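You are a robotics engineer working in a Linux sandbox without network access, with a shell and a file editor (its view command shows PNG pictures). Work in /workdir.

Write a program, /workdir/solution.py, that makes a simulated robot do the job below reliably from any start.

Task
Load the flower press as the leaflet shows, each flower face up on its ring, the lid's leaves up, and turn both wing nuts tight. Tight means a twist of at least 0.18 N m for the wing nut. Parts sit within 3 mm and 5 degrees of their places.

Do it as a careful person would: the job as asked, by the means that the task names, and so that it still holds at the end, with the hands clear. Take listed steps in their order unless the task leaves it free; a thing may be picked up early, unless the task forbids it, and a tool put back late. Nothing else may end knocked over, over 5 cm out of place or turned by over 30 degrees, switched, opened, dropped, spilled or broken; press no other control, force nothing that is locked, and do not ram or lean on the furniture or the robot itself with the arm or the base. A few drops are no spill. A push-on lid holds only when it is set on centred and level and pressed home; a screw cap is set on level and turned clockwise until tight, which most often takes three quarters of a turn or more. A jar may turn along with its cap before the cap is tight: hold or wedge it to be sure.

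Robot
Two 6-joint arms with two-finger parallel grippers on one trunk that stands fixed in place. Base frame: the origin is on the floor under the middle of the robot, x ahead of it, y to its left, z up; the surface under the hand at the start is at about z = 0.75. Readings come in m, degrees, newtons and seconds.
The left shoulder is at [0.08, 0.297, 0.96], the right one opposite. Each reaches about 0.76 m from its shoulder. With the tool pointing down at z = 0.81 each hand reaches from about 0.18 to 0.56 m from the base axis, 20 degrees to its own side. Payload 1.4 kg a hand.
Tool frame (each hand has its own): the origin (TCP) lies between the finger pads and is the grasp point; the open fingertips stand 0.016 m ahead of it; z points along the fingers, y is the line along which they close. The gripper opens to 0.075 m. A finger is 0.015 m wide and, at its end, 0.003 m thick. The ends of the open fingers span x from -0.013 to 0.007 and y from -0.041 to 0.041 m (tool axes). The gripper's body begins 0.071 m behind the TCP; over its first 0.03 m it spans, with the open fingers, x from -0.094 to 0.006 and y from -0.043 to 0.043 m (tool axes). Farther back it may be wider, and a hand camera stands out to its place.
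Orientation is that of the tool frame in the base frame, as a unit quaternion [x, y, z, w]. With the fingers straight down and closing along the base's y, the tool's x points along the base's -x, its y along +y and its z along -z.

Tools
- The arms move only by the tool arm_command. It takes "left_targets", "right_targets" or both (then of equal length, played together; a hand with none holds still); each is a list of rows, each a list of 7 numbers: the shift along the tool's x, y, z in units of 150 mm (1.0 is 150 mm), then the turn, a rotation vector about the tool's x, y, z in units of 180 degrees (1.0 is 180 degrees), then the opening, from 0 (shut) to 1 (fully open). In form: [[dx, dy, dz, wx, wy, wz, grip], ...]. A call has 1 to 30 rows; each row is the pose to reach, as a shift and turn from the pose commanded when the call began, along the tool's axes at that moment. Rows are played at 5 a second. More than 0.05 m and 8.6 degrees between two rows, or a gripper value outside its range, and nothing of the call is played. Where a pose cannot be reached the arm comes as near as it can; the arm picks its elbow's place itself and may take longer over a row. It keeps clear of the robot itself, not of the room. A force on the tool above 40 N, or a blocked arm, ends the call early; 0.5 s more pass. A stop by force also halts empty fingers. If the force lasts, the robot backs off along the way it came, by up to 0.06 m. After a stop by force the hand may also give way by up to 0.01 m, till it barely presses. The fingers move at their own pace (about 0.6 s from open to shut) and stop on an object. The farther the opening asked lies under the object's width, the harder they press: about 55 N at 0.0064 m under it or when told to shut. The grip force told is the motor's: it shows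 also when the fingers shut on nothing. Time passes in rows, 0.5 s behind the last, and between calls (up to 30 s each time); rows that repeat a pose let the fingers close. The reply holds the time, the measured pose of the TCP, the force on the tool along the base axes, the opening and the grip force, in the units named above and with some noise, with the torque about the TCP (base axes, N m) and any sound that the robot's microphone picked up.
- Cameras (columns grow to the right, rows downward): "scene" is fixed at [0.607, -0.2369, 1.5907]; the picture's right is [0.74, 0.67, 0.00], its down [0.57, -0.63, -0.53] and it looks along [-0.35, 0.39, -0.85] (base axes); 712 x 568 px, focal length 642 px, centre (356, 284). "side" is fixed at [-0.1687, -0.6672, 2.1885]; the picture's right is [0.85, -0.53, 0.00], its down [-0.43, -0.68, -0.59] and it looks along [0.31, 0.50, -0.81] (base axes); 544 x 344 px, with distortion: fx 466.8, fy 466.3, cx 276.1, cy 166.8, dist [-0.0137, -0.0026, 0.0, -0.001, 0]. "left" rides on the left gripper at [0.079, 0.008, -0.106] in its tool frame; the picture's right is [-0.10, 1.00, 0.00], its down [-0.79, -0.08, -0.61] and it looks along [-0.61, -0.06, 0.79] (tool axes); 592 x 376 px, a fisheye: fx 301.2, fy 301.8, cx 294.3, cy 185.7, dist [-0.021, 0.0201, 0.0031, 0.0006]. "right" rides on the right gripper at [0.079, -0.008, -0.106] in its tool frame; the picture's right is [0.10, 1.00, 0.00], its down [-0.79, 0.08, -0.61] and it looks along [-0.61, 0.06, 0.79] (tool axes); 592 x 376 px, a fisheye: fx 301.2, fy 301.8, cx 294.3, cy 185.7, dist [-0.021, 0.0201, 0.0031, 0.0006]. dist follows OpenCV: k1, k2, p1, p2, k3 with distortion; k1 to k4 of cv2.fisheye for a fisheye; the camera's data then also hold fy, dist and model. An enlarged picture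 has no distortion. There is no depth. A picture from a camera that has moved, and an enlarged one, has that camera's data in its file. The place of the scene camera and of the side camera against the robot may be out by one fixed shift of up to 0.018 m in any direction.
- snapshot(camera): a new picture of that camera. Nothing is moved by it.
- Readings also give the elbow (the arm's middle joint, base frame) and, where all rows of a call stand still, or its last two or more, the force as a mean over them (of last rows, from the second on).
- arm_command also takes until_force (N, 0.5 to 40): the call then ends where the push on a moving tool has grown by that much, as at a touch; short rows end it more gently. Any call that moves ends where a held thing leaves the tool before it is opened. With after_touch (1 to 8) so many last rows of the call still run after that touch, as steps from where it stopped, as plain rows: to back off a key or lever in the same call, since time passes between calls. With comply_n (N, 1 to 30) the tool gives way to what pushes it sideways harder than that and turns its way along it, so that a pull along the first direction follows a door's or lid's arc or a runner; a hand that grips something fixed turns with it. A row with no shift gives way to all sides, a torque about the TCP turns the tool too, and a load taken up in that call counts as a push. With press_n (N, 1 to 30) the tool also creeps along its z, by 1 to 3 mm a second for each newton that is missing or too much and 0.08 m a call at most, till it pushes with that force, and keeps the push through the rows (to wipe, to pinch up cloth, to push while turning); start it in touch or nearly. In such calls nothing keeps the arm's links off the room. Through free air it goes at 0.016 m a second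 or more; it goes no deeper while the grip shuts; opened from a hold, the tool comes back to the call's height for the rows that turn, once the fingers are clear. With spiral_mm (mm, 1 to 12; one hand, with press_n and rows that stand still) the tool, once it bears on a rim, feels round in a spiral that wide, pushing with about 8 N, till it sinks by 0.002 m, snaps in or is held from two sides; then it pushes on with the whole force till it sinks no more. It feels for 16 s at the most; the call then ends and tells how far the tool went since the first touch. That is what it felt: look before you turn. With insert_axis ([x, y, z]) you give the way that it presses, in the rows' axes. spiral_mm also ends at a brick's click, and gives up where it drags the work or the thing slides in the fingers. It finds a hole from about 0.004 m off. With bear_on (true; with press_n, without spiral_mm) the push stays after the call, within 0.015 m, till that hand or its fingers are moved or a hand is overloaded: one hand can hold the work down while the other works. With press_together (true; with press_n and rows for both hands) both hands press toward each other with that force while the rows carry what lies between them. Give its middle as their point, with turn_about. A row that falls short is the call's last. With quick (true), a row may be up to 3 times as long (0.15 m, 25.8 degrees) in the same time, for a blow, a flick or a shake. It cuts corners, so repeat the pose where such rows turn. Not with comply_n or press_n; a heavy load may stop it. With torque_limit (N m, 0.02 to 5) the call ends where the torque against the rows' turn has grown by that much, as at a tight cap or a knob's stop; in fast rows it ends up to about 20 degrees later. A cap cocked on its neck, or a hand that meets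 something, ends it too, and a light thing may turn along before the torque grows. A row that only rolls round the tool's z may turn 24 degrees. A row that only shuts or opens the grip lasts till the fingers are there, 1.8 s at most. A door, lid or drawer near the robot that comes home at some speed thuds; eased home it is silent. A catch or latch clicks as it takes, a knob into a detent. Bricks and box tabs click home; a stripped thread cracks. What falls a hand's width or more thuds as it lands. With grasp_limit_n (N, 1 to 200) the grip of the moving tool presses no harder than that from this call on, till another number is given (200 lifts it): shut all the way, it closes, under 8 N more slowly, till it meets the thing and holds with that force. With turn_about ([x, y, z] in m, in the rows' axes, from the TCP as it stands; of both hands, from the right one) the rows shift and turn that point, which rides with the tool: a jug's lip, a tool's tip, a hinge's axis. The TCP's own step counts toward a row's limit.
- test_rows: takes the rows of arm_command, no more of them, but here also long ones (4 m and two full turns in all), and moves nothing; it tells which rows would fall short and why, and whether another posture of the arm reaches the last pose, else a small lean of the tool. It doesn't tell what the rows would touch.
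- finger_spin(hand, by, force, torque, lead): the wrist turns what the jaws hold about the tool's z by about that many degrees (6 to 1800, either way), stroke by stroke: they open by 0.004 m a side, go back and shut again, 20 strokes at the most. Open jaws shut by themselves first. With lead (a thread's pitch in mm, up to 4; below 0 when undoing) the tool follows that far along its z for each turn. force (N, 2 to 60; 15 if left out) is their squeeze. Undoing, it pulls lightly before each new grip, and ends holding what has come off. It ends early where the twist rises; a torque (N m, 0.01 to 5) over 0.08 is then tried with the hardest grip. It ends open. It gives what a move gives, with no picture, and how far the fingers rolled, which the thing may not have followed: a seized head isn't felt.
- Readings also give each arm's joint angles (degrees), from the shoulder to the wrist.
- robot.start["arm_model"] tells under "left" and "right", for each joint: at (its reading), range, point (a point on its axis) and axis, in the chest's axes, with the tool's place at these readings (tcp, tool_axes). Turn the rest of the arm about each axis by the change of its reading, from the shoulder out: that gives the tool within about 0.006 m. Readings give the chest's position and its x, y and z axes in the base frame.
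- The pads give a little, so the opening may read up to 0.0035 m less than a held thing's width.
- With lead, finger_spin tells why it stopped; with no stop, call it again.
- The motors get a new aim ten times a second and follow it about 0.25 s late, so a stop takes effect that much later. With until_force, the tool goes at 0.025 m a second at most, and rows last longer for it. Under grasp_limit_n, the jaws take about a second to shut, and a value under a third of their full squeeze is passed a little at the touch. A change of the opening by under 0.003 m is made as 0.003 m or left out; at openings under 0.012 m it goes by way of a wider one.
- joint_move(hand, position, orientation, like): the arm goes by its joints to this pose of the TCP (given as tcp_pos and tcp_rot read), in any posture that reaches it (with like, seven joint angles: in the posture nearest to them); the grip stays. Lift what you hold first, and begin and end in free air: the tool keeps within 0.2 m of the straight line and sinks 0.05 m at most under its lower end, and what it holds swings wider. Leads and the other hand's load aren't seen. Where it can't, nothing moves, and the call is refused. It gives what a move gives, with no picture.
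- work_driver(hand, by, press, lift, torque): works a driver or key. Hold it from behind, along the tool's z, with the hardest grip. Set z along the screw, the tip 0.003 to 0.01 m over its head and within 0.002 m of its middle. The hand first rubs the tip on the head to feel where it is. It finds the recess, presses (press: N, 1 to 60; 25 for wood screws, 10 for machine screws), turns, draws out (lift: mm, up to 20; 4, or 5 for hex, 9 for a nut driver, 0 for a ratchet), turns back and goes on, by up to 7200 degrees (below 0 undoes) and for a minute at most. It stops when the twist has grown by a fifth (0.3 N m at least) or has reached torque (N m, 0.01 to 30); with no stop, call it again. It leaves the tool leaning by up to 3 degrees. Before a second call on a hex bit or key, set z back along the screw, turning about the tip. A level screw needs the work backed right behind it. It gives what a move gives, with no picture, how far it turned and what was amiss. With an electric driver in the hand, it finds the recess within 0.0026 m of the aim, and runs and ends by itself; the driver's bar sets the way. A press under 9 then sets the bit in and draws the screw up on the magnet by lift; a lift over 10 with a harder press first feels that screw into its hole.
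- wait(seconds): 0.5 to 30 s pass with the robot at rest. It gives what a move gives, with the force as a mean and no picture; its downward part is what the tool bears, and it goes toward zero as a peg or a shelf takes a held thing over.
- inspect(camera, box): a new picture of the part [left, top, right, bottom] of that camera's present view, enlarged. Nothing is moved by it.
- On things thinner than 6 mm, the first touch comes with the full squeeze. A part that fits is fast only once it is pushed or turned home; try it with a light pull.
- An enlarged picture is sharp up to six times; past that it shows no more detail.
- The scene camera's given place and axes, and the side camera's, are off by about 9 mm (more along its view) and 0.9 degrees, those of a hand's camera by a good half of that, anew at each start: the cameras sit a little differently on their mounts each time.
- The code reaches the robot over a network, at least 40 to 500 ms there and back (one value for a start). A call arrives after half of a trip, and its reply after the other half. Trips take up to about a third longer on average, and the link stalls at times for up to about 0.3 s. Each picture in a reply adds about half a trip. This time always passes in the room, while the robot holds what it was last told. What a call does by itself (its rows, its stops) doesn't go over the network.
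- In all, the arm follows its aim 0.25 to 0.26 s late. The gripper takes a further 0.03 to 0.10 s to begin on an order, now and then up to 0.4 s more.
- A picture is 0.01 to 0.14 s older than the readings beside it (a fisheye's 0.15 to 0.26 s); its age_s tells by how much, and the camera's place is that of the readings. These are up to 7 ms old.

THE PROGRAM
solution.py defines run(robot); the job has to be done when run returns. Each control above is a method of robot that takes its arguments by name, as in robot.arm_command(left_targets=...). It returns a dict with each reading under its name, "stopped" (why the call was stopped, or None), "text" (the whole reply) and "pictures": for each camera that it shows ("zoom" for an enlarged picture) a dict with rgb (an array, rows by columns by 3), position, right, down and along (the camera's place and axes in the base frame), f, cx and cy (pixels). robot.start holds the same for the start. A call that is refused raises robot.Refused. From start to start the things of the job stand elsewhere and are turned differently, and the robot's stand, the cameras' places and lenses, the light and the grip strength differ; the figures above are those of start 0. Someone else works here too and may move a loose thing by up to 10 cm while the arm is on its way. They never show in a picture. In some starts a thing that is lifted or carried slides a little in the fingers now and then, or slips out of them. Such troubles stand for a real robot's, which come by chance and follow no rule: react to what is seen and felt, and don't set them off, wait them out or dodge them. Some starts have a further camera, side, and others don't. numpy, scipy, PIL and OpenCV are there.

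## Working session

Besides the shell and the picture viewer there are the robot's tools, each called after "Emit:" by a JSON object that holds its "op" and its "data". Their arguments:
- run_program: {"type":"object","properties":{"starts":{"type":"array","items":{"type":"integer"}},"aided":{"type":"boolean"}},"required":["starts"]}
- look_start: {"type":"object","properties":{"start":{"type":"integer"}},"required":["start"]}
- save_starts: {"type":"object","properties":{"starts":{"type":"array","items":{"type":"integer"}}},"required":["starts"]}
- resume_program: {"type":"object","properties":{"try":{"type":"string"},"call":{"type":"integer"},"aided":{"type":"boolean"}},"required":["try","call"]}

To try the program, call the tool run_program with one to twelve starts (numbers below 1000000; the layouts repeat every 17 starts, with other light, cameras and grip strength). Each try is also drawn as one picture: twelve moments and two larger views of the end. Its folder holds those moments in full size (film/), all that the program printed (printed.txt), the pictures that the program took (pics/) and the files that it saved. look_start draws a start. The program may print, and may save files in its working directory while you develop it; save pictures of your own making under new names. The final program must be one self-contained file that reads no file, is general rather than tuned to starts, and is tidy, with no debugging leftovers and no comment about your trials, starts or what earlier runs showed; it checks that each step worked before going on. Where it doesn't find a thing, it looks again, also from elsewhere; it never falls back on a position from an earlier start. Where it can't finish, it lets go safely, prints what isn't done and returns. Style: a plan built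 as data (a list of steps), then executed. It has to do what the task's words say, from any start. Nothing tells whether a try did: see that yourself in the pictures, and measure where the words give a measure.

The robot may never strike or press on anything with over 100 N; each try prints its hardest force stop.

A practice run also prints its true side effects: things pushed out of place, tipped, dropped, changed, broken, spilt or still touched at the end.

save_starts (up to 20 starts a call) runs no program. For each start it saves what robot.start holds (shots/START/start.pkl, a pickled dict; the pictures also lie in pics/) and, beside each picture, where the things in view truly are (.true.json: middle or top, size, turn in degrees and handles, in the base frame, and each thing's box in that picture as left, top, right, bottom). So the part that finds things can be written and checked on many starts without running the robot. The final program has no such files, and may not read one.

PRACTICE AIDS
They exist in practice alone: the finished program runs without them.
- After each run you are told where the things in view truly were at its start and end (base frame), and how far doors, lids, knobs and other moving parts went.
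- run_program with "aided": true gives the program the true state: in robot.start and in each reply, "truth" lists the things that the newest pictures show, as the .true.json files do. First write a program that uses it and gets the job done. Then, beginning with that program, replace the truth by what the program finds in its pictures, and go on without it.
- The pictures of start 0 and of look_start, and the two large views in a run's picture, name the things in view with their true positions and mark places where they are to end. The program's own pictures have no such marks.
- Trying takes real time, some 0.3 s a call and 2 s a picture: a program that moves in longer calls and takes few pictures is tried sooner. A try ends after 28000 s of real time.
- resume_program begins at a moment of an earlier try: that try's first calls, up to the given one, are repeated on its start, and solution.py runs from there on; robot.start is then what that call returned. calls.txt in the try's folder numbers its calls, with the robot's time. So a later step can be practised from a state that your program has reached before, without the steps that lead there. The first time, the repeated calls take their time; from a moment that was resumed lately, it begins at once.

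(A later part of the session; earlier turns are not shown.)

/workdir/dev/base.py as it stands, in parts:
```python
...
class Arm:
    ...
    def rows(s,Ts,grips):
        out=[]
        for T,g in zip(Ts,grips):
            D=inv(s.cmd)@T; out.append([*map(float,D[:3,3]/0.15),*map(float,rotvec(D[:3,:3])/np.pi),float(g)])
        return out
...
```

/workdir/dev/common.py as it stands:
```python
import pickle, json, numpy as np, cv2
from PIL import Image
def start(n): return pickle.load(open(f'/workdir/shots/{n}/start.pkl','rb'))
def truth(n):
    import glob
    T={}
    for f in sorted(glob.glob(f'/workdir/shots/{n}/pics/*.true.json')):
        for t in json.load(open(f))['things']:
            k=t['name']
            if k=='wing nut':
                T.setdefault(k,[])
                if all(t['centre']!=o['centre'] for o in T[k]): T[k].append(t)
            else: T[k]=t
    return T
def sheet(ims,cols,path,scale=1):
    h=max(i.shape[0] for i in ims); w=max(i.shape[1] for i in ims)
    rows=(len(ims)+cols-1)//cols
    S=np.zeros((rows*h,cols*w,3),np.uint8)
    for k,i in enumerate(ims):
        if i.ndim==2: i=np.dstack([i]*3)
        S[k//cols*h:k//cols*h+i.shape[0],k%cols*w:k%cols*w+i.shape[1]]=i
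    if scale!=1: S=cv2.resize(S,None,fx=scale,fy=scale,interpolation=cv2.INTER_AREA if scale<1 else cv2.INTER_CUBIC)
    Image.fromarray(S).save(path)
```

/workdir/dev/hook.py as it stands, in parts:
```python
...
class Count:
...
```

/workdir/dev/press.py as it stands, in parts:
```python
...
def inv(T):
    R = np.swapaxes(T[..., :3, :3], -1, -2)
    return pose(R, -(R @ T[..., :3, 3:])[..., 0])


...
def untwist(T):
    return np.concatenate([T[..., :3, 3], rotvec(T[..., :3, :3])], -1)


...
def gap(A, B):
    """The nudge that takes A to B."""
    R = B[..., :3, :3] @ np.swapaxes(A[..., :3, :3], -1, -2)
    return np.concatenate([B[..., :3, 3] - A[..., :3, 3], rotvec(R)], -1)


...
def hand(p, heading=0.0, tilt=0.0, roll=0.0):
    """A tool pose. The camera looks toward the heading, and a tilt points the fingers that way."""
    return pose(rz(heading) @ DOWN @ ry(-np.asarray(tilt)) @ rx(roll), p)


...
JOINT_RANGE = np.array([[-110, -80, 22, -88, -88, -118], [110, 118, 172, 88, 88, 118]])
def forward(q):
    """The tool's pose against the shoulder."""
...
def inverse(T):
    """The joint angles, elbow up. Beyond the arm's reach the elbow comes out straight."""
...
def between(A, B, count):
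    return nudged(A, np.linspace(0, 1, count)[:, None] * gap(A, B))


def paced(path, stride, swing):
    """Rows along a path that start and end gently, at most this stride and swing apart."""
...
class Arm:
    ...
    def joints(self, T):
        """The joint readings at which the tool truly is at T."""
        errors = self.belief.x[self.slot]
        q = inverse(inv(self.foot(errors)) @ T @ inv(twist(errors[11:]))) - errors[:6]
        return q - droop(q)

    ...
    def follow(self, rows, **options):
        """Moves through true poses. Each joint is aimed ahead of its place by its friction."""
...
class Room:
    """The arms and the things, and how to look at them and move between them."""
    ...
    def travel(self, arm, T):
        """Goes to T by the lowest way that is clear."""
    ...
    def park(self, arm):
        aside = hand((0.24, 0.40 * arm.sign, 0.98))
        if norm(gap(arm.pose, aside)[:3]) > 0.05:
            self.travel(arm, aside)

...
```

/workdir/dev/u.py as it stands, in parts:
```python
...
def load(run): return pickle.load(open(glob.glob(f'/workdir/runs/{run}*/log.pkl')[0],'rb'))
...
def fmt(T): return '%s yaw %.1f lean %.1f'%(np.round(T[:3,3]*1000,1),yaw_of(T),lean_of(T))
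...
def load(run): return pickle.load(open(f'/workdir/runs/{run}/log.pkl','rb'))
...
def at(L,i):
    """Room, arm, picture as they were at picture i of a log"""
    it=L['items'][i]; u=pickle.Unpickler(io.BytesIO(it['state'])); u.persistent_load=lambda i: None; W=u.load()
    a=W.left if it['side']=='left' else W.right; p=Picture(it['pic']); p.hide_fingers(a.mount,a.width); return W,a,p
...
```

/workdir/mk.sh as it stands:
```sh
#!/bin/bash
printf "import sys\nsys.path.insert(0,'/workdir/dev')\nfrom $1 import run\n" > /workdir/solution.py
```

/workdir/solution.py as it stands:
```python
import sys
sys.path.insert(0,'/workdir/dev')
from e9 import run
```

Emit:
{"op": "run_program", "data": {"starts": [0,1,2,3,4,5], "aided": true}}

```text
start 0: the program ran to its end; ended at 571 s after 310 calls; force stops 0; side effects: none; picture: runs/017_start0/film.png
truly, at the start (base frame, m): press base middle [0.292, 0.161, 0.784], turned 164.0 degrees; white blotting pad middle [0.286, 0.373, 0.777], turned -91.0 degrees; green blotting pad middle [0.381, 0.372, 0.777], turned -91.0 degrees; press lid middle [0.476, 0.37, 0.781], turned -91.0 degrees; pink cosmos middle [0.463, -0.135, 0.781], turned -91.0 degrees; yellow daisy middle [0.313, -0.132, 0.781], turned -91.0 degrees; purple aster middle [0.388, -0.134, 0.781], turned -91.0 degrees; wing nut middle [0.466, 0.047, 0.764], turned 68.0 degrees; wing nut middle [0.496, 0.192, 0.764], turned -67.0 degrees; slatted rest middle [0.381, 0.372, 0.767], turned -91.0 degrees; blue project board middle [0.372, 0.137, 0.754], turned -91.0 degrees; drying stand middle [0.388, -0.134, 0.769], turned -91.0 degrees; flower press leaflet middle [0.665, 0.1, 0.883], turned -90.0 degrees; statice sprig middle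 [0.491, 0.599, 0.793], turned 180.0 degrees; seed head middle [0.507, 0.596, 0.794], turned 180.0 degrees; small cotton boll middle [0.487, 0.609, 0.788], turned 180.0 degrees
truly, at the end (base frame, m): press base middle [0.291, 0.031, 0.784], turned 101.0 degrees; white blotting pad middle [0.291, 0.032, 0.777], turned 101.0 degrees; green blotting pad middle [0.291, 0.032, 0.786], turned 101.0 degrees; press lid middle [0.291, 0.031, 0.795], turned 101.0 degrees; pink cosmos middle [0.298, -0.011, 0.782], turned -90.0 degrees; yellow daisy middle [0.29, 0.032, 0.782], turned -90.0 degrees; purple aster middle [0.282, 0.075, 0.782], turned -92.0 degrees; wing nut middle [0.466, 0.047, 0.764], turned 68.0 degrees; wing nut middle [0.496, 0.192, 0.764], turned -67.0 degrees; blue project board middle [0.372, 0.137, 0.754], turned -91.0 degrees; drying stand middle [0.388, -0.134, 0.769], turned -91.0 degrees; slatted rest middle [0.381, 0.372, 0.767], turned -91.0 degrees; flower press leaflet middle [0.665, 0.1, 0.883], turned -90.0 degrees
['[491.9 199.5 767.8] yaw -66.9 lean 112.3', '[445.   52.4 767.8] yaw 67.5 lean 112.2']
MARK seen call 21 t 51.1
MARK sited call 38 t 84.6
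[276.8  29.8 775.1] yaw 100.5 lean 0.1 [([0.29, 0.028, 0.784], 100.0, 0)]
SETBACK the white pad does not go over the studs
MARK white call 160 t 301.3
[-42.9   0.9   9. ] yaw -11.0 lean 0.1
[1.2 0.8 9. ] yaw -11.0 lean 0.1
[44.4  0.6  9. ] yaw -10.8 lean 0.1
MARK flowers call 275 t 500.2
MARK lid call 310 t 570.5

start 1: the program crashed; ended at 291 s after 172 calls; force stops 0; side effects: none; picture: runs/017_start1/film.png
truly, at the start (base frame, m): press base middle [0.45, -0.007, 0.784], turned -128.0 degrees; white blotting pad middle [0.391, 0.196, 0.777], turned -90.0 degrees; green blotting pad middle [0.486, 0.196, 0.777], turned -90.0 degrees; press lid middle [0.581, 0.195, 0.781], turned -90.0 degrees; pink cosmos middle [0.572, -0.31, 0.781], turned -90.0 degrees; yellow daisy middle [0.422, -0.309, 0.781], turned -90.0 degrees; purple aster middle [0.497, -0.309, 0.781], turned -90.0 degrees; wing nut middle [0.601, 0.022, 0.764], turned -103.0 degrees; wing nut middle [0.48, -0.185, 0.764], turned 135.0 degrees; statice sprig middle [0.591, 0.449, 0.793], turned 180.0 degrees; small cotton boll middle [0.587, 0.459, 0.788], turned 180.0 degrees; bunny tail middle [0.604, 0.473, 0.799], turned 180.0 degrees; seed head middle [0.606, 0.446, 0.794], turned 180.0 degrees; cotton boll middle [0.598, 0.487, 0.791], turned 180.0 degrees; slatted rest middle [0.486, 0.196, 0.767], turned -90.0 degrees; straw flower middle [0.62, 0.454, 0.799], turned 180.0 degrees
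truly, at the end (base frame, m): press base middle [0.362, -0.031, 0.784], turned -91.0 degrees; white blotting pad middle [0.362, -0.031, 0.777], turned -91.0 degrees; green blotting pad middle [0.486, 0.196, 0.777], turned -90.0 degrees; press lid middle [0.581, 0.195, 0.781], turned -90.0 degrees; pink cosmos middle [0.36, 0.013, 0.782], turned -89.0 degrees; yellow daisy middle [0.422, -0.309, 0.781], turned -90.0 degrees; purple aster middle [0.497, -0.31, 0.781], turned -90.0 degrees; wing nut middle [0.601, 0.022, 0.764], turned -103.0 degrees; wing nut middle [0.48, -0.185, 0.764], turned 135.0 degrees; blue project board middle [0.479, -0.039, 0.754], turned -90.0 degrees; slatted rest middle [0.486, 0.196, 0.767], turned -90.0 degrees; drying stand middle [0.497, -0.31, 0.769], turned -90.0 degrees; flower press leaflet middle [0.765, -0.05, 0.883], turned -90.0 degrees
['[614.3  22.2 768. ] yaw -103.0 lean 112.7', '[ 477.3 -186.7  767.7] yaw 134.7 lean 112.4']
MARK seen call 20 t 43.8
SETBACK the base is not where it was
MARK sited call 45 t 86.6
[364.  -25.3 775.1] yaw -90.2 lean 0.1 [([0.359, -0.029, 0.784], -90.0, 0)]
MARK white call 65 t 118.8
SETBACK the base is not where it was
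SETBACK the base is not where it was
SETBACK the base is not where it was
Traceback (most recent call last):
  File "/workdir/dev/e9.py", line 16, in run
    for f,x in zip(W.flowers,(-RING,0,RING)): attempt(W,lay_flower,f,x); print(fmt(inv(W.base.pose)@f.pose))
                                              ~~~~~~~^^^^^^^^^^^^^^^^^^
  File "/workdir/dev/e9.py", line 9, in attempt
    raise RuntimeError
RuntimeError

start 2: the program ran to its end; ended at 281 s after 148 calls; force stops 0; side effects: none; picture: runs/017_start2/film.png
truly, at the start (base frame, m): press base middle [0.508, 0.015, 0.784], turned -180.0 degrees; white blotting pad middle [0.318, 0.328, 0.777], turned -89.0 degrees; green blotting pad middle [0.413, 0.33, 0.777], turned -89.0 degrees; press lid middle [0.508, 0.332, 0.781], turned -89.0 degrees; pink cosmos middle [0.513, -0.173, 0.781], turned -89.0 degrees; yellow daisy middle [0.363, -0.176, 0.781], turned -89.0 degrees; purple aster middle [0.438, -0.175, 0.781], turned -89.0 degrees; wing nut middle [0.596, 0.199, 0.755], turned 88.0 degrees; wing nut middle [0.432, 0.104, 0.764], turned 165.0 degrees; drying stand middle [0.438, -0.175, 0.769], turned -89.0 degrees; blue project board middle [0.412, 0.095, 0.754], turned -89.0 degrees; slatted rest middle [0.413, 0.33, 0.767], turned -89.0 degrees
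truly, at the end (base frame, m): press base middle [0.316, 0.002, 0.784], turned 91.0 degrees; white blotting pad middle [0.316, 0.001, 0.777], turned 90.0 degrees; green blotting pad middle [0.316, 0.002, 0.786], turned 91.0 degrees; press lid middle [0.316, 0.002, 0.795], turned 91.0 degrees; pink cosmos middle [0.316, -0.043, 0.782], turned -89.0 degrees; yellow daisy middle [0.316, 0.001, 0.782], turned -89.0 degrees; purple aster middle [0.314, 0.045, 0.782], turned -90.0 degrees; wing nut middle [0.596, 0.199, 0.755], turned 88.0 degrees; wing nut middle [0.432, 0.104, 0.764], turned 165.0 degrees; blue project board middle [0.412, 0.095, 0.754], turned -89.0 degrees; drying stand middle [0.438, -0.175, 0.769], turned -89.0 degrees; slatted rest middle [0.413, 0.33, 0.767], turned -89.0 degrees; flower press leaflet middle [0.715, 0.05, 0.883], turned -90.0 degrees
['[599.2 193.2 758.1] yaw -93.9 lean 105.6', '[421.9  92.9 767.7] yaw 164.8 lean 112.2']
MARK seen call 19 t 43.5
SETBACK the base is not where it was
MARK sited call 45 t 94.5
[309.3  -1.7 775.3] yaw 90.0 lean 0.1 [([0.317, 0.002, 0.784], 90.0, 0)]
MARK white call 66 t 133.8
[-43.8  -0.2   9. ] yaw 1.0 lean 0.1
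[-0.3 -0.4  9. ] yaw 1.0 lean 0.1
[44.2  1.   9. ] yaw 1.0 lean 0.1
MARK flowers call 110 t 209.2
MARK lid call 148 t 280.4

start 3: the program crashed; ended at 59 s after 23 calls; force stops 0; side effects: flower press leaflet is still touched; picture: runs/017_start3/film.png
truly, at the start (base frame, m): press base middle [0.291, -0.123, 0.784], turned 175.0 degrees; white blotting pad middle [0.245, 0.182, 0.777], turned -85.0 degrees; green blotting pad middle [0.339, 0.19, 0.777], turned -85.0 degrees; press lid middle [0.434, 0.198, 0.781], turned -85.0 degrees; pink cosmos middle [0.471, -0.306, 0.781], turned -85.0 degrees; yellow daisy middle [0.321, -0.318, 0.781], turned -85.0 degrees; purple aster middle [0.396, -0.312, 0.781], turned -85.0 degrees; wing nut middle [0.451, -0.017, 0.764], turned 165.0 degrees; wing nut middle [0.449, -0.244, 0.764], turned -9.0 degrees; blue project board middle [0.354, -0.045, 0.754], turned -85.0 degrees; drying stand middle [0.396, -0.312, 0.769], turned -85.0 degrees; slatted rest middle [0.339, 0.19, 0.767], turned -85.0 degrees; flower press leaflet middle [0.665, -0.05, 0.883], turned -90.0 degrees
truly, at the end (base frame, m): press base middle [0.291, -0.123, 0.784], turned 175.0 degrees; white blotting pad middle [0.245, 0.182, 0.777], turned -85.0 degrees; green blotting pad middle [0.339, 0.19, 0.777], turned -85.0 degrees; press lid middle [0.434, 0.198, 0.781], turned -85.0 degrees; pink cosmos middle [0.471, -0.306, 0.781], turned -85.0 degrees; yellow daisy middle [0.321, -0.318, 0.781], turned -85.0 degrees; purple aster middle [0.396, -0.312, 0.781], turned -85.0 degrees; wing nut middle [0.451, -0.017, 0.764], turned 165.0 degrees; wing nut middle [0.449, -0.244, 0.764], turned -9.0 degrees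; flower press leaflet middle [0.686, -0.042, 0.883], turned -86.0 degrees; drying stand middle [0.396, -0.312, 0.769], turned -85.0 degrees; blue project board middle [0.354, -0.045, 0.754], turned -85.0 degrees; statice sprig middle [0.491, 0.449, 0.793], turned 180.0 degrees; small cotton boll middle [0.487, 0.459, 0.788], turned 180.0 degrees; slatted rest middle [0.339, 0.19, 0.767], turned -85.0 degrees; seed head middle [0.506, 0.446, 0.794], turned 180.0 degrees
['[457.5 -27.1 767.8] yaw 164.5 lean 112.3', '[ 458.4 -236.6  767.8] yaw -9.1 lean 112.1']
MARK seen call 20 t 50.3
SETBACK the base is not where it was
Traceback (most recent call last):
  File "/workdir/dev/e9.py", line 14, in run
    attempt(W,site_press); attempt(W,find_front); mark('sited'); print(fmt(W.base.pose),tr('base'))
    ~~~~~~~^^^^^^^^^^^^^^
  File "/workdir/dev/e9.py", line 4, in attempt
    try: return f(W,*a)
                ~^^^^^^
  File "/workdir/dev/press.py", line 1406, in site_press
    room.locate(base)
    ~~~~~~~~~~~^^^^^^
  File "/workdir/dev/press.py", line 1256, in locate
    self.view(arm, place, 0.25, heading * arm.sign)
    ~~~~~~~~~^^^^^^^^^^^^^^^^^^^^^^^^^^^^^^^^^^^^^^
  File "/workdir/dev/press.py", line 985, in view
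    self.travel(arm, poses[best])
    ~~~~~~~~~~~^^^^^^^^^^^^^^^^^^
  File "/workdir/dev/press.py", line 958, in travel
    return arm.sweep(path)
           ~~~~~~~~~^^^^^^
  File "/workdir/dev/press.py", line 638, in sweep
    stopped = self.follow(paced(path, *pace), quick=not self.held)
  File "/workdir/dev/press.py", line 633, in follow
    return self.send(np.array(commands), **options)
           ~~~~~~~~~^^^^^^^^^^^^^^^^^^^^^^^^^^^^^^^
  File "/workdir/dev/press.py", line 610, in send
    reply = self.robot.arm_command(**{self.side + "_targets": np.array(targets).tolist()},
  File "/workdir/dev/hook.py", line 12, in call
    s.n+=1; r=f(**kw); s.clock=r.get('clock',s.clock); s.last=r
              ~^^^^^^
Refused: row 1 steps farther than a row can; nothing moved

start 4: the program crashed; ended at 125 s after 54 calls; force stops 0; side effects: none; picture: runs/017_start4/film.png
truly, at the start (base frame, m): press base middle [0.401, -0.023, 0.784], turned 37.0 degrees; white blotting pad middle [0.373, 0.29, 0.777], turned -89.0 degrees; green blotting pad middle [0.468, 0.292, 0.777], turned -89.0 degrees; press lid middle [0.562, 0.293, 0.781], turned -89.0 degrees; pink cosmos middle [0.566, -0.212, 0.781], turned -89.0 degrees; yellow daisy middle [0.416, -0.214, 0.781], turned -89.0 degrees; purple aster middle [0.491, -0.213, 0.781], turned -89.0 degrees; wing nut middle [0.333, -0.172, 0.764], turned -73.0 degrees; wing nut middle [0.542, -0.128, 0.764], turned -152.0 degrees; blue project board middle [0.466, 0.057, 0.754], turned -89.0 degrees; slatted rest middle [0.467, 0.292, 0.767], turned -89.0 degrees; drying stand middle [0.491, -0.213, 0.769], turned -89.0 degrees
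truly, at the end (base frame, m): press base middle [0.347, 0.005, 0.784], turned -89.0 degrees; white blotting pad middle [0.373, 0.29, 0.777], turned -89.0 degrees; green blotting pad middle [0.468, 0.292, 0.777], turned -89.0 degrees; press lid middle [0.562, 0.293, 0.781], turned -89.0 degrees; pink cosmos middle [0.566, -0.212, 0.781], turned -89.0 degrees; yellow daisy middle [0.416, -0.214, 0.781], turned -89.0 degrees; purple aster middle [0.491, -0.213, 0.781], turned -89.0 degrees; wing nut middle [0.333, -0.172, 0.764], turned -73.0 degrees; wing nut middle [0.542, -0.128, 0.764], turned -152.0 degrees; blue project board middle [0.466, 0.057, 0.754], turned -89.0 degrees; drying stand middle [0.491, -0.213, 0.769], turned -89.0 degrees; slatted rest middle [0.467, 0.292, 0.767], turned -89.0 degrees; statice sprig middle [0.591, 0.499, 0.793], turned 180.0 degrees; small cotton boll middle [0.587, 0.509, 0.788], turned 180.0 degrees; seed head middle [0.606, 0.496, 0.794], turned 180.0 degrees; bunny tail middle [0.604, 0.523, 0.799], turned 180.0 degrees
['[ 546.9 -139.3  767.8] yaw -152.8 lean 112.4', '[ 340.9 -169.9  767.6] yaw -73.5 lean 112.3']
MARK seen call 24 t 60.5
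SETBACK the base is not where it was
SETBACK the base is not where it was
SETBACK the base is not where it was
Traceback (most recent call last):
  File "/workdir/dev/e9.py", line 14, in run
    attempt(W,site_press); attempt(W,find_front); mark('sited'); print(fmt(W.base.pose),tr('base'))
                           ~~~~~~~^^^^^^^^^^^^^^
  File "/workdir/dev/e9.py", line 9, in attempt
    raise RuntimeError
RuntimeError

start 5: the program ran to its end; ended at 311 s after 170 calls; force stops 0; side effects: none; picture: runs/017_start5/film.png
truly, at the start (base frame, m): press base middle [0.547, 0.033, 0.784], turned -22.0 degrees; white blotting pad middle [0.359, 0.366, 0.777], turned -88.0 degrees; green blotting pad middle [0.454, 0.369, 0.777], turned -88.0 degrees; press lid middle [0.549, 0.372, 0.781], turned -88.0 degrees; pink cosmos middle [0.559, -0.133, 0.781], turned -88.0 degrees; yellow daisy middle [0.409, -0.137, 0.781], turned -88.0 degrees; purple aster middle [0.484, -0.135, 0.781], turned -88.0 degrees; wing nut middle [0.479, 0.231, 0.764], turned 78.0 degrees; wing nut middle [0.332, 0.161, 0.764], turned 60.0 degrees; blue project board middle [0.456, 0.134, 0.754], turned -88.0 degrees; slatted rest middle [0.454, 0.369, 0.767], turned -88.0 degrees; drying stand middle [0.484, -0.135, 0.769], turned -88.0 degrees
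truly, at the end (base frame, m): press base middle [0.342, 0.001, 0.784], turned -101.0 degrees; white blotting pad middle [0.343, 0.001, 0.777], turned -101.0 degrees; green blotting pad middle [0.342, 0.001, 0.786], turned -101.0 degrees; press lid middle [0.342, 0.002, 0.795], turned -101.0 degrees; pink cosmos middle [0.352, 0.043, 0.782], turned -88.0 degrees; yellow daisy middle [0.343, 0.0, 0.782], turned -88.0 degrees; purple aster middle [0.335, -0.042, 0.782], turned -89.0 degrees; wing nut middle [0.479, 0.231, 0.764], turned 78.0 degrees; wing nut middle [0.332, 0.161, 0.764], turned 60.0 degrees; blue project board middle [0.456, 0.134, 0.754], turned -88.0 degrees; drying stand middle [0.484, -0.135, 0.769], turned -88.0 degrees; slatted rest middle [0.454, 0.369, 0.767], turned -88.0 degrees; flower press leaflet middle [0.765, 0.05, 0.883], turned -90.0 degrees
['[324.3 168.  767.8] yaw 60.5 lean 112.2', '[470.7 238.6 767.8] yaw 78.4 lean 112.2']
MARK seen call 19 t 42.3
MARK sited call 39 t 80.2
[343.9   4.9 775. ] yaw -100.1 lean 0.1 [([0.342, 0.001, 0.784], -101.0, 0)]
MARK white call 57 t 112.0
[-43.9   1.1   9. ] yaw -167.6 lean 0.2
[0.1 0.8 9. ] yaw -167.5 lean 0.3
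[43.9  0.5  9. ] yaw -167.3 lean 0.2
MARK flowers call 130 t 241.0
MARK lid call 170 t 310.7
```

```bash
cd /workdir; for s in 1 2 3 4; do echo == $s; grep -B2 "SETBACK the .* not where" runs/017_start$s/trace.txt | cut -c1-200; done; tail -12 runs/017_start3/trace.txt; tail -5 runs/017_start3/calls.txt | cut -c1-400
```

```text
== 1
pic 11 call 41 t 80.8 right confirm find_front
   fit base match 0.54 marked 0.67 seen 1.00 [-1.    2.87  0.15 -0.28  0.4  -0.41]
SETBACK the base is not where it was
--
pic 26 call 108 t 187.2 left confirm lay_flower
   fit base match 0.59 marked 0.55 seen 0.67 [ 0.08 -0.15 -0.5   0.08  0.03  0.56]
SETBACK the base is not where it was
--
pic 35 call 152 t 254.8 left confirm lay_flower
   fit base match 0.57 marked 0.32 seen 0.65 [-0.08 -0.64 -0.42 -0.02 -0.06 -0.12]
SETBACK the base is not where it was
--
pic 38 call 168 t 284.2 left confirm lay_flower
   fit base match 0.59 marked 0.35 seen 0.65 [ 0.92 -0.22 -0.57 -0.05  0.03  0.09]
SETBACK the base is not where it was
== 2
pic 11 call 39 t 82.0 right confirm find_front
   fit base match 0.76 marked 0.44 seen 1.00 [ 1.35 -1.95  3.02  0.62 -0.2   0.08]
SETBACK the base is not where it was
== 3
pic 9 call 22 t 57.3 right confirm take
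   fit base match 0.00 marked 0.00 seen 0.00 [ 0.  0.  0.  0. -0. -0.]
SETBACK the base is not where it was
== 4
pic 13 call 42 t 98.3 right confirm find_front
   fit base match 0.55 marked 0.61 seen 1.00 [-0.22 -1.87  0.48 -0.03 -0.63 -0.33]
SETBACK the base is not where it was
--
pic 15 call 48 t 111.2 right confirm find_front
   fit base match 0.61 marked 0.69 seen 1.00 [-1.52 -0.5   0.73  0.07 -0.75 -0.29]
SETBACK the base is not where it was
--
pic 17 call 54 t 124.0 right confirm find_front
   fit base match 0.59 marked 0.69 seen 1.00 [-1.34 -0.47  0.82  0.01 -0.57 -0.18]
SETBACK the base is not where it was
   fit second wing nut match 0.36 marked 1.00 seen 1.00 [ 0.86  0.29 -1.77 -0.48 -2.4  -0.3 ]
   fit second wing nut match 0.91 marked 1.00 seen 1.00 [-0.6  -1.77 -0.17 -7.79  0.73 -0.42]
   fit second wing nut match 0.47 marked 1.00 seen 1.00 [-0.39  0.54 -0.39 -2.66 -1.94 -3.94]
   fit second wing nut match 0.41 marked 1.00 seen 1.00 [-0.8  -0.42  0.12  0.05  2.12  1.67]
   fit second wing nut match 0.91 marked 1.00 seen 1.00 [-2.74 -0.81  1.63 -7.78  9.73 -4.74]
   fit second wing nut match 0.47 marked 1.00 seen 1.00 [-2.86 -0.62  1.73 -1.58 -1.55 -1.36]
   fit second wing nut match 0.90 marked 1.00 seen 1.00 [ 1.85 -1.99  0.13 -7.76 -8.25  3.95]
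   surprise 0.8 
MARK seen call 20
pic 9 call 22 t 57.3 right confirm take
   fit base match 0.00 marked 0.00 seen 0.00 [ 0.  0.  0.  0. -0. -0.]
SETBACK the base is not where it was
18 43.9 s inspect
19 50.3 s arm_command
20 50.7 s inspect
21 57.3 s arm_command
22 57.8 s inspect
```

```bash
cd /workdir; awk '/MARK sited/,/MARK white/' runs/017_start0/trace.txt | cut -c1-260 | head -60
```

```text
MARK sited call 38
pic 13 call 41 t 90.7 left confirm take
   fit white pad match 0.95 marked 0.99 seen 1.00 [ 0.63  0.15  0.01  0.1  -0.41 -0.13]
   surprise 1.6 
   settle (0.0015,) [[-0.1, 0.2, 0.0]] [ 0.01 -0.13 -0.06] F [0.4 0.8 0.7]
   settle (0.002,) [[0.8, 0.8, 0.8]] [ 0.01 -0.13 -0.22] F [-0.7 -0.1  0.6]
pic 14 call 46 t 99.1 left see_load thread_plate
   fit white pad match 0.99 marked 0.99 seen 0.71 [-0.14 -0.    0.11  0.32 -0.24 -0.54]
pic 15 call 48 t 105.9 left confirm thread_plate
   fit white pad match 1.00 marked 1.00 seen 0.69 [ 0.05 -0.05  0.19 -0.11 -0.19 -0.03]
   fit base match 1.00 marked 1.00 seen 0.43 [-0.62  1.37 -0.54 -0.18 -0.35 -0.22]
   surprise 4.7 
   settle (0.003,) [[-1.8, -6.7, 0.6], [0.1, -6.5, 1.9], [-1.1, -5.4, 2.6], [-0.5, -5.7, 2.5], [-0.5, -7.5, 2.3], [-2.1, -3.7, 1.5], [-0.7, -6.0, 0.9], [-0.5, -6.2, 0.7], [0.2, -6.2, 2.4]] [-0.35 -0.51 -1.67] F [-0.5 -0.4 -0.7]
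   settle (0.0007,) [[-2.9, -3.9, 0.8], [-1.6, -5.3, 2.3], [-0.2, -4.4, 1.9], [0.3, -5.3, 1.4], [-0.1, -5.8, 1.9], [0.1, -6.7, 2.1], [0.1, -6.3, 2.1], [0.5, -6.4, 2.0], [-2.6, -5.5, 2.0]] [-0.27  0.14 -1.72] F [ 2.3 -2.  -0.9]
pic 16 call 68 t 141.7 left see_load thread_plate
   fit white pad match 1.00 marked 1.00 seen 0.72 [-0.01  0.05 -0.12 -0.02 -0.04  0.03]
pic 17 call 71 t 145.3 left confirm thread_plate
   fit white pad match 1.00 marked 1.00 seen 0.68 [ 0.   -0.04  0.11  0.14 -0.14 -0.02]
   fit base match 1.00 marked 1.00 seen 0.43 [-0.73  0.81  0.61 -0.22 -0.19 -0.17]
   surprise 0.8 
   settle (0.003,) [[-4.9, -7.2, -0.9], [-4.1, -4.7, 0.1], [-4.6, -4.2, 1.1], [-3.9, -3.4, 0.1], [-3.9, -3.5, -1.0], [-3.2, -4.8, -0.7], [-5.5, -3.0, -0.2], [-3.0, -5.0, 0.2]] [-0.3  -0.19 -1.19] F [-1.5  1.5 -0.3]
   settle (0.0007,) [[-2.8, -4.7, 0.6], [-2.7, -4.5, 1.1], [-3.4, -2.4, -0.1], [-3.6, -4.1, -0.2], [-3.6, -3.8, -0.2], [-3.5, -4.0, 0.3], [-2.4, -4.6, 0.7], [-4.9, -3.7, 0.5], [-4.3, -2.3, -2.2]] [ 0.3   0.21 -1.2 ] F [ 1.  -0.7 -0.9]
pic 18 call 90 t 179.3 left see_load thread_plate
   fit white pad match 1.00 marked 1.00 seen 0.72 [-0.04  0.03 -0.2  -0.09 -0.08  0.05]
pic 19 call 93 t 182.9 left confirm thread_plate
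   fit white pad match 0.99 marked 0.99 seen 0.69 [-0.   -0.02  0.1   0.02 -0.13 -0.04]
   fit base match 1.00 marked 1.00 seen 0.43 [ 0.62  0.24  0.26 -0.18 -0.14 -0.04]
   surprise 0.3 
   settle (0.003,) [[-3.7, -5.7, -0.3], [-4.1, -1.7, 0.6], [-2.7, -3.9, 0.5], [-3.3, -2.4, -1.0]] [ 0.19  0.16 -1.09] F [ 0.1  0.7 -0.2]
   settle (0.0007,) [[-2.4, -3.6, 0.1], [-2.3, -5.8, 1.5], [-2.8, -3.4, 0.0], [-3.3, -3.9, 0.5], [-3.9, -2.8, -0.3], [-2.3, -3.4, -0.3], [-4.6, -1.4, 0.6], [-3.0, -4.1, 0.0], [-4.1, -3.1, -0.0]] [ 0.03  0.12 -0.84] F [ 0.3 -0.6 -0.8]
pic 20 call 108 t 210.1 left see_load thread_plate
   fit white pad match 1.00 marked 1.00 seen 0.72 [ 0.04  0.03 -0.05 -0.05  0.13  0.05]
pic 21 call 111 t 213.8 left confirm thread_plate
   fit white pad match 1.00 marked 1.00 seen 0.69 [-0.02 -0.02  0.11  0.   -0.14 -0.04]
   fit base match 1.00 marked 1.00 seen 0.43 [-0.13  0.11  0.16 -0.2  -0.21  0.04]
   surprise 0.4 
   settle (0.003,) [[-5.0, -5.7, -0.1], [-3.6, -4.1, -0.4], [-4.6, -2.5, 1.0], [-3.7, -3.2, -0.5], [-2.4, -3.8, -0.4]] [ 0.15 -0.07 -0.85] F [ 0.6 -0.8  0.2]
   settle (0.0007,) [[-3.2, -4.6, -0.1], [-3.1, -4.5, 1.3], [-3.8, -2.3, -0.8], [-2.9, -4.4, -0.2], [-3.3, -3.4, 0.4], [-2.9, -2.9, 0.3], [-4.2, -4.5, 0.1], [-4.4, -1.7, -1.2], [-2.6, -5.5, 0.6]] [-0.42 -0.05 -0.99] F [ 2.2 -1.3  0. ]
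pic 22 call 127 t 242.7 left see_load thread_plate
   fit white pad match 1.00 marked 1.00 seen 0.71 [ 0.02  0.02 -0.04 -0.04  0.46  0.05]
SETBACK the white pad does not go over the studs
pic 23 call 134 t 255.4 left scan locate
   fit board match 1.00 marked 1.00 seen 0.25 [-0.65 -0.02 -0.72 -0.03  0.17  0.05]
   surprise 2.0 
   fit lid match 1.00 marked 1.00 seen 0.25 [ 0.05  0.02  0.15 -0.    0.11 -0.14]
   fit green pad match 0.96 marked 1.00 seen 0.51 [-0.61  0.39 -0.77 -0.15 -0.09 -0.26]
   surprise 0.9 
   fit white pad match 1.00 marked 1.00 seen 1.00 [ 1.18  1.13  0.8   0.03  0.11 -1.68]
   fit white pad match 0.44 marked 0.13 seen 1.00 [ 3.71  1.41  2.68  0.07 -0.06 -1.68]
   fit white pad match 0.43 marked 0.13 seen 1.00 [-1.39  0.86  2.73  0.07 -0.05 -1.68]
   surprise 1.1 
   fit base match 0.94 marked 0.83 seen 0.81 [ 2.36 -0.38  1.04  0.02 -0.48 -0.46]
   surprise 0.9 
pic 24 call 136 t 258.9 left confirm take
   fit white pad match 1.00 marked 1.00 seen 1.00 [ 0.33 -1.21  0.17  0.05 -0.26  0.32]
   surprise 4.6 
   settle (0.0015,) [[0.8, -1.4, -0.6]] [ 0.14 -0.23 -0.39] F [0.3 0.  1.6]
pic 25 call 141 t 267.6 left see_load thread_plate
   fit white pad match 0.98 marked 0.96 seen 0.74 [-1.13  0.16 -0.06 -0.1  -0.02 -0.56]
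pic 26 call 143 t 271.0 left confirm thread_plate
```

```bash
cd /workdir/dev; cat > t12.py <<'E'
from u import *
L=load('017_start0')
for i in (13,14,15,16,17,18,26,27):
    W,a,p=at(L,i); print(i,L['items'][i]['tag'],fmt(a.pose),a.joints(a.pose),gap(a.reading,a.command)*np.repeat([1000,1],3),a.command_weight)
L=load('017_start3')
for i in (7,8,9):
    W,a,p=at(L,i); print(i,L['items'][i]['tag'],a.side,fmt(a.pose),a.joints(a.pose),gap(a.reading,a.command)*np.repeat([1000,1],3),a.command_weight, fmt(W.base.pose))
E
python t12.py; ls ../runs/017_start3 ../runs/017_start3/film
```

```text
13 confirm [272.4 359.2 818.6] yaw -91.2 lean 179.7 [ 27.35   4.64 138.78  32.39  -1.32  64.8 ] [-1.62 -1.32 -1.8  -0.21  0.33  0.34] 6
14 see_load [268.6 358.3 803.1] yaw -91.0 lean 179.7 [ 27.35   6.94 140.91  28.37  -1.05  64.95] [ 1.78  1.27  1.74  0.2  -0.39  0.13] 6
15 confirm [204.   50.9 832.3] yaw 103.5 lean 179.4 [-62.59  19.46 114.9   40.35  -2.34 -10.53] [-1.79 -4.43  0.19  0.06  0.14 -2.71] 6
16 see_load [274.2  49.9 819.7] yaw 102.6 lean 179.2 [-52.97  27.95 105.89  40.68  -2.26 -21.13] [ -5.22  -4.44 -12.63   0.45   0.8   -2.81] 6
17 confirm [204.6  48.3 833.1] yaw 102.9 lean 179.4 [-62.55  19.53 114.56  40.22  -2.86 -11.22] [-4.32 -4.03  1.24 -0.36 -0.02 -2.  ] 6
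18 see_load [275.2  49.5 820.2] yaw 102.1 lean 179.1 [-52.88  27.92 105.79  40.69  -2.39 -21.75] [ -5.58  -5.64 -10.68   0.19   0.37  -2.37] 6
26 confirm [203.5  51.7 836.7] yaw 101.9 lean 179.5 [-62.59  19.5  113.84  42.22  -2.78 -12.23] [-2.04 -3.72 -0.75 -0.12  0.16 -1.24] 6
27 see_load [272.6  47.3 815.7] yaw 101.2 lean 179.8 [-53.41  28.99 105.35  40.72  -2.69 -22.13] [-2.91 -0.46 -3.1   0.52  0.17 -0.41] 6
7 spot_nut right [275.1 -14.2 825.7] yaw -44.9 lean 168.9 [ 67.22  32.18 101.37  49.29 -11.17  68.77] [-130.77  -24.5    -1.06    0.45    0.33    0.05] 6 [ 300.3 -125.   775.2] yaw -5.2 lean 0.1
8 spot_nut right [ 559.3 -169.2  823.6] yaw -60.2 lean 167.8 [ 24.82  55.85  61.15  59.66 -13.59  96.61] [-106.61  -25.23   -1.58   -0.27    0.58    0.04] 6 [ 300.3 -125.   775.2] yaw -5.2 lean 0.1
9 confirm right [ 603.  -154.   827.2] yaw -62.4 lean 167.5 [ 24.43  76.08  20.83  78.76 -13.69  94.99] [-263.44   27.98  -14.75   16.47   -5.11 -101.63] 6 [ 300.6 -125.   775.2] yaw -5.2 lean 0.1
../runs/017_start3:
calls.txt
film
film.png
log.pkl
marks.pkl
pics
printed.txt
solution.py
trace.txt

../runs/017_start3/film:
00_0s.png
01_11s.png
02_17s.png
03_17s.png
04_24s.png
05_29s.png
06_37s.png
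07_43s.png
08_50s.png
09_50s.png
10_57s.png
11_59s.png
```

View /workdir/runs/017_start3/film.png

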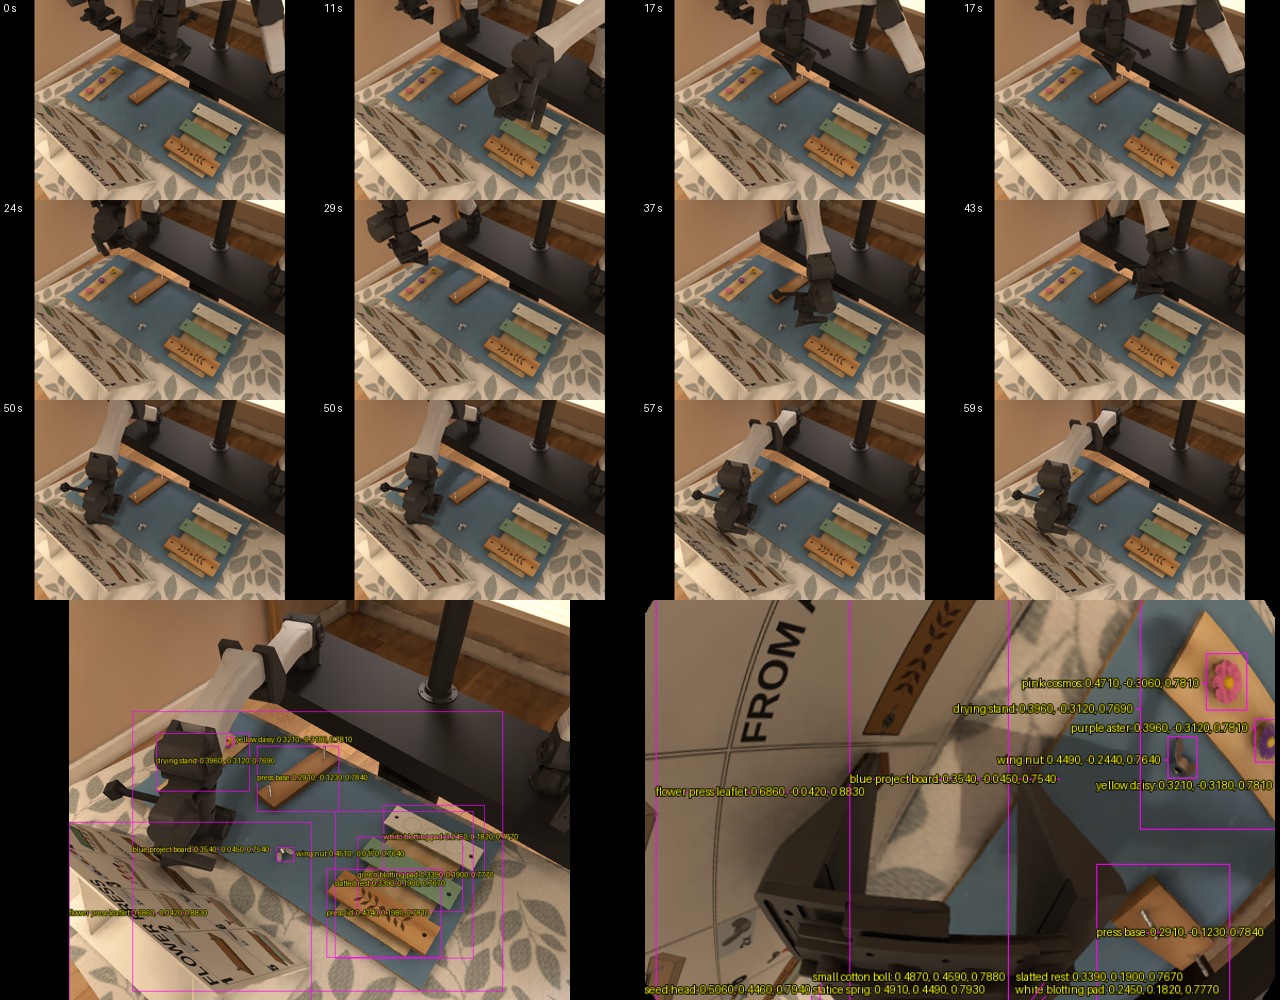

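```bash
cd /workdir/dev; cat > e10.py <<'E'
from hook import *
def run(robot):
    robot=Count(robot); W=Room(robot); rng=np.random.default_rng(0); out=[]
    W.park(W.left); W.travel(W.right,hand((.3,-.2,.92)))
    a=W.right; n=0
    while n<420:
        T=hand((rng.uniform(.1,.62),rng.uniform(-.5,.2),rng.uniform(.77,.95)),rng.uniform(-180,180),rng.uniform(-38,60),rng.uniform(-20,20))
        q=inverse(inv(a.shoulder)@T)
        if np.minimum(q-JOINT_RANGE[0],JOINT_RANGE[1]-q).min()<1: continue
        n+=1; q0=inverse(inv(a.shoulder)@a.command)
        P=a.shoulder@forward(np.linspace(q0,q,7)[1:]); rows=untwist(inv(a.command)@P)
        try: r=robot.test_rows(right_targets=[[*x[:3]/.15,*x[3:]/180,1] for x in rows.tolist() for x in [np.array(x)]])
        except robot.Refused as e: print(e); continue
        out.append((q,T,{k:v for k,v in r.items() if k!='pictures'}))
    pickle.dump(out,open('rows.pkl','wb'))
    T=hand((.15,-.03,.83),135,12); r=a.follow(paced(between(a.pose,T,10),.03,6)); print(r,robot.last['text'])
E
cd ..; ./mk.sh e10
```

```text
(no output)
```

Emit:
{"op": "run_program", "data": {"starts": [3]}}

```text
start 3: the program ran to its end; ended at 200 s after 423 calls; force stops 0; side effects: none; picture: runs/018_start3/film.png
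truly, at the start (base frame, m): press base middle [0.291, -0.123, 0.784], turned 175.0 degrees; white blotting pad middle [0.245, 0.182, 0.777], turned -85.0 degrees; green blotting pad middle [0.339, 0.19, 0.777], turned -85.0 degrees; press lid middle [0.434, 0.198, 0.781], turned -85.0 degrees; pink cosmos middle [0.471, -0.306, 0.781], turned -85.0 degrees; yellow daisy middle [0.321, -0.318, 0.781], turned -85.0 degrees; purple aster middle [0.396, -0.312, 0.781], turned -85.0 degrees; wing nut middle [0.451, -0.017, 0.764], turned 165.0 degrees; wing nut middle [0.449, -0.244, 0.764], turned -9.0 degrees; blue project board middle [0.354, -0.045, 0.754], turned -85.0 degrees; drying stand middle [0.396, -0.312, 0.769], turned -85.0 degrees; slatted rest middle [0.339, 0.19, 0.767], turned -85.0 degrees; flower press leaflet middle [0.665, -0.05, 0.883], turned -90.0 degrees
truly, at the end (base frame, m): press base middle [0.291, -0.123, 0.784], turned 175.0 degrees; white blotting pad middle [0.245, 0.182, 0.777], turned -85.0 degrees; green blotting pad middle [0.339, 0.19, 0.777], turned -85.0 degrees; press lid middle [0.434, 0.198, 0.781], turned -85.0 degrees; pink cosmos middle [0.471, -0.306, 0.781], turned -85.0 degrees; yellow daisy middle [0.321, -0.318, 0.781], turned -85.0 degrees; purple aster middle [0.396, -0.312, 0.781], turned -85.0 degrees; wing nut middle [0.451, -0.017, 0.764], turned 165.0 degrees; wing nut middle [0.449, -0.244, 0.764], turned -9.0 degrees; blue project board middle [0.354, -0.045, 0.754], turned -85.0 degrees; statice sprig middle [0.491, 0.449, 0.793], turned 180.0 degrees; drying stand middle [0.396, -0.312, 0.769], turned -85.0 degrees; small cotton boll middle [0.487, 0.459, 0.788], turned 180.0 degrees; seed head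 middle [0.506, 0.446, 0.794], turned 180.0 degrees; bunny tail middle [0.504, 0.473, 0.799], turned -180.0 degrees; cotton boll middle [0.498, 0.488, 0.791], turned -180.0 degrees
None clock: 199.6
left_tcp_pos: [0.2455, 0.4055, 0.9803]
left_tcp_rot: [-0.002, 1.0, 0.008, -0.001]
left_contact_force: [0.5, 0.3, 0.6]
left_ft_torque: [-0.01, 0.02, 0.0]
left_grip_width: 0.0749
left_gripper_force: 0.0
left_joint angles: [-24.2, -4.5, 0.0, 108.9, 75.3, 90.8, -24.0]
left_elbow: [0.0592, 0.3001, 1.2232]
right_tcp_pos: [0.2073, -0.0895, 0.8659]
right_tcp_rot: [-0.66, 0.747, 0.08, 0.028]
right_contact_force: [1.7, 0.4, -0.3]
right_ft_torque: [-0.02, 0.03, -0.04]
right_grip_width: 0.0749
right_gripper_force: 0.0
right_joint angles: [54.3, 6.0, 0.0, 124.3, 44.5, 81.7, -28.4]
right_elbow: [0.0879, -0.261, 1.2229]
right hand out of reach, approached as far as the arm can: row 16 (row 16: the arm would meet the robot's body; short by 0.009 m and 5.0 degrees)
right joints allow a turn about the tool's z of: [160.0, -10.0]
chest position: [0.0001, 0.0001, 0.9599]
chest axes: [[1.0, 0.0, 0.0], [0.0, 1.0, 0.0], [0.0, 0.0, 1.0]]
```

```bash
cd /workdir/dev; cat > t12.py <<'E'
from u import *
import re,collections
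R=pickle.load(open('/workdir/runs/018_start3/rows.pkl','rb'))
print(R[0][2].keys()); 
c=collections.Counter(re.sub(r'[-\d.]+','N',r['text'])[-260:] for q,T,r in R)
for k,v in c.most_common(8): print(v,repr(k))
E
python t12.py
```

```text
dict_keys(['stopped', 'text', 'every row is in reach'])
333 'every row is in reach'
27 "right hand would fall short: row N, N (row N: the arm would meet the robot's body; short by N m and N degrees; no clear posture reaches the last pose from here)"
19 "right hand would fall short: row N (row N: the arm would meet the robot's body; short by N m and N degrees; no clear posture reaches the last pose from here; it does with the tool turned by [N, N, N] degrees about the base axes)"
15 "right hand would fall short: row N (row N: the arm would meet the robot's body; short by N m and N degrees; no clear posture reaches the last pose from here)"
12 "right hand would fall short: row N, N, N (row N: the arm would meet the robot's body; short by N m and N degrees; no clear posture reaches the last pose from here)"
5 "right hand would fall short: row N, N (row N: the arm would meet the robot's body; short by N m and N degrees; no clear posture reaches the last pose from here; it does with the tool turned by [N, N, N] degrees about the base axes)"
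4 "right hand would fall short: row N, N, N, N (row N: the arm would meet the robot's body; short by N m and N degrees; no clear posture reaches the last pose from here)"
3 "right hand would fall short: row N (row N: the arm would meet the robot's body; short by N m and N degrees; another posture of the arm reaches the last pose)"
```

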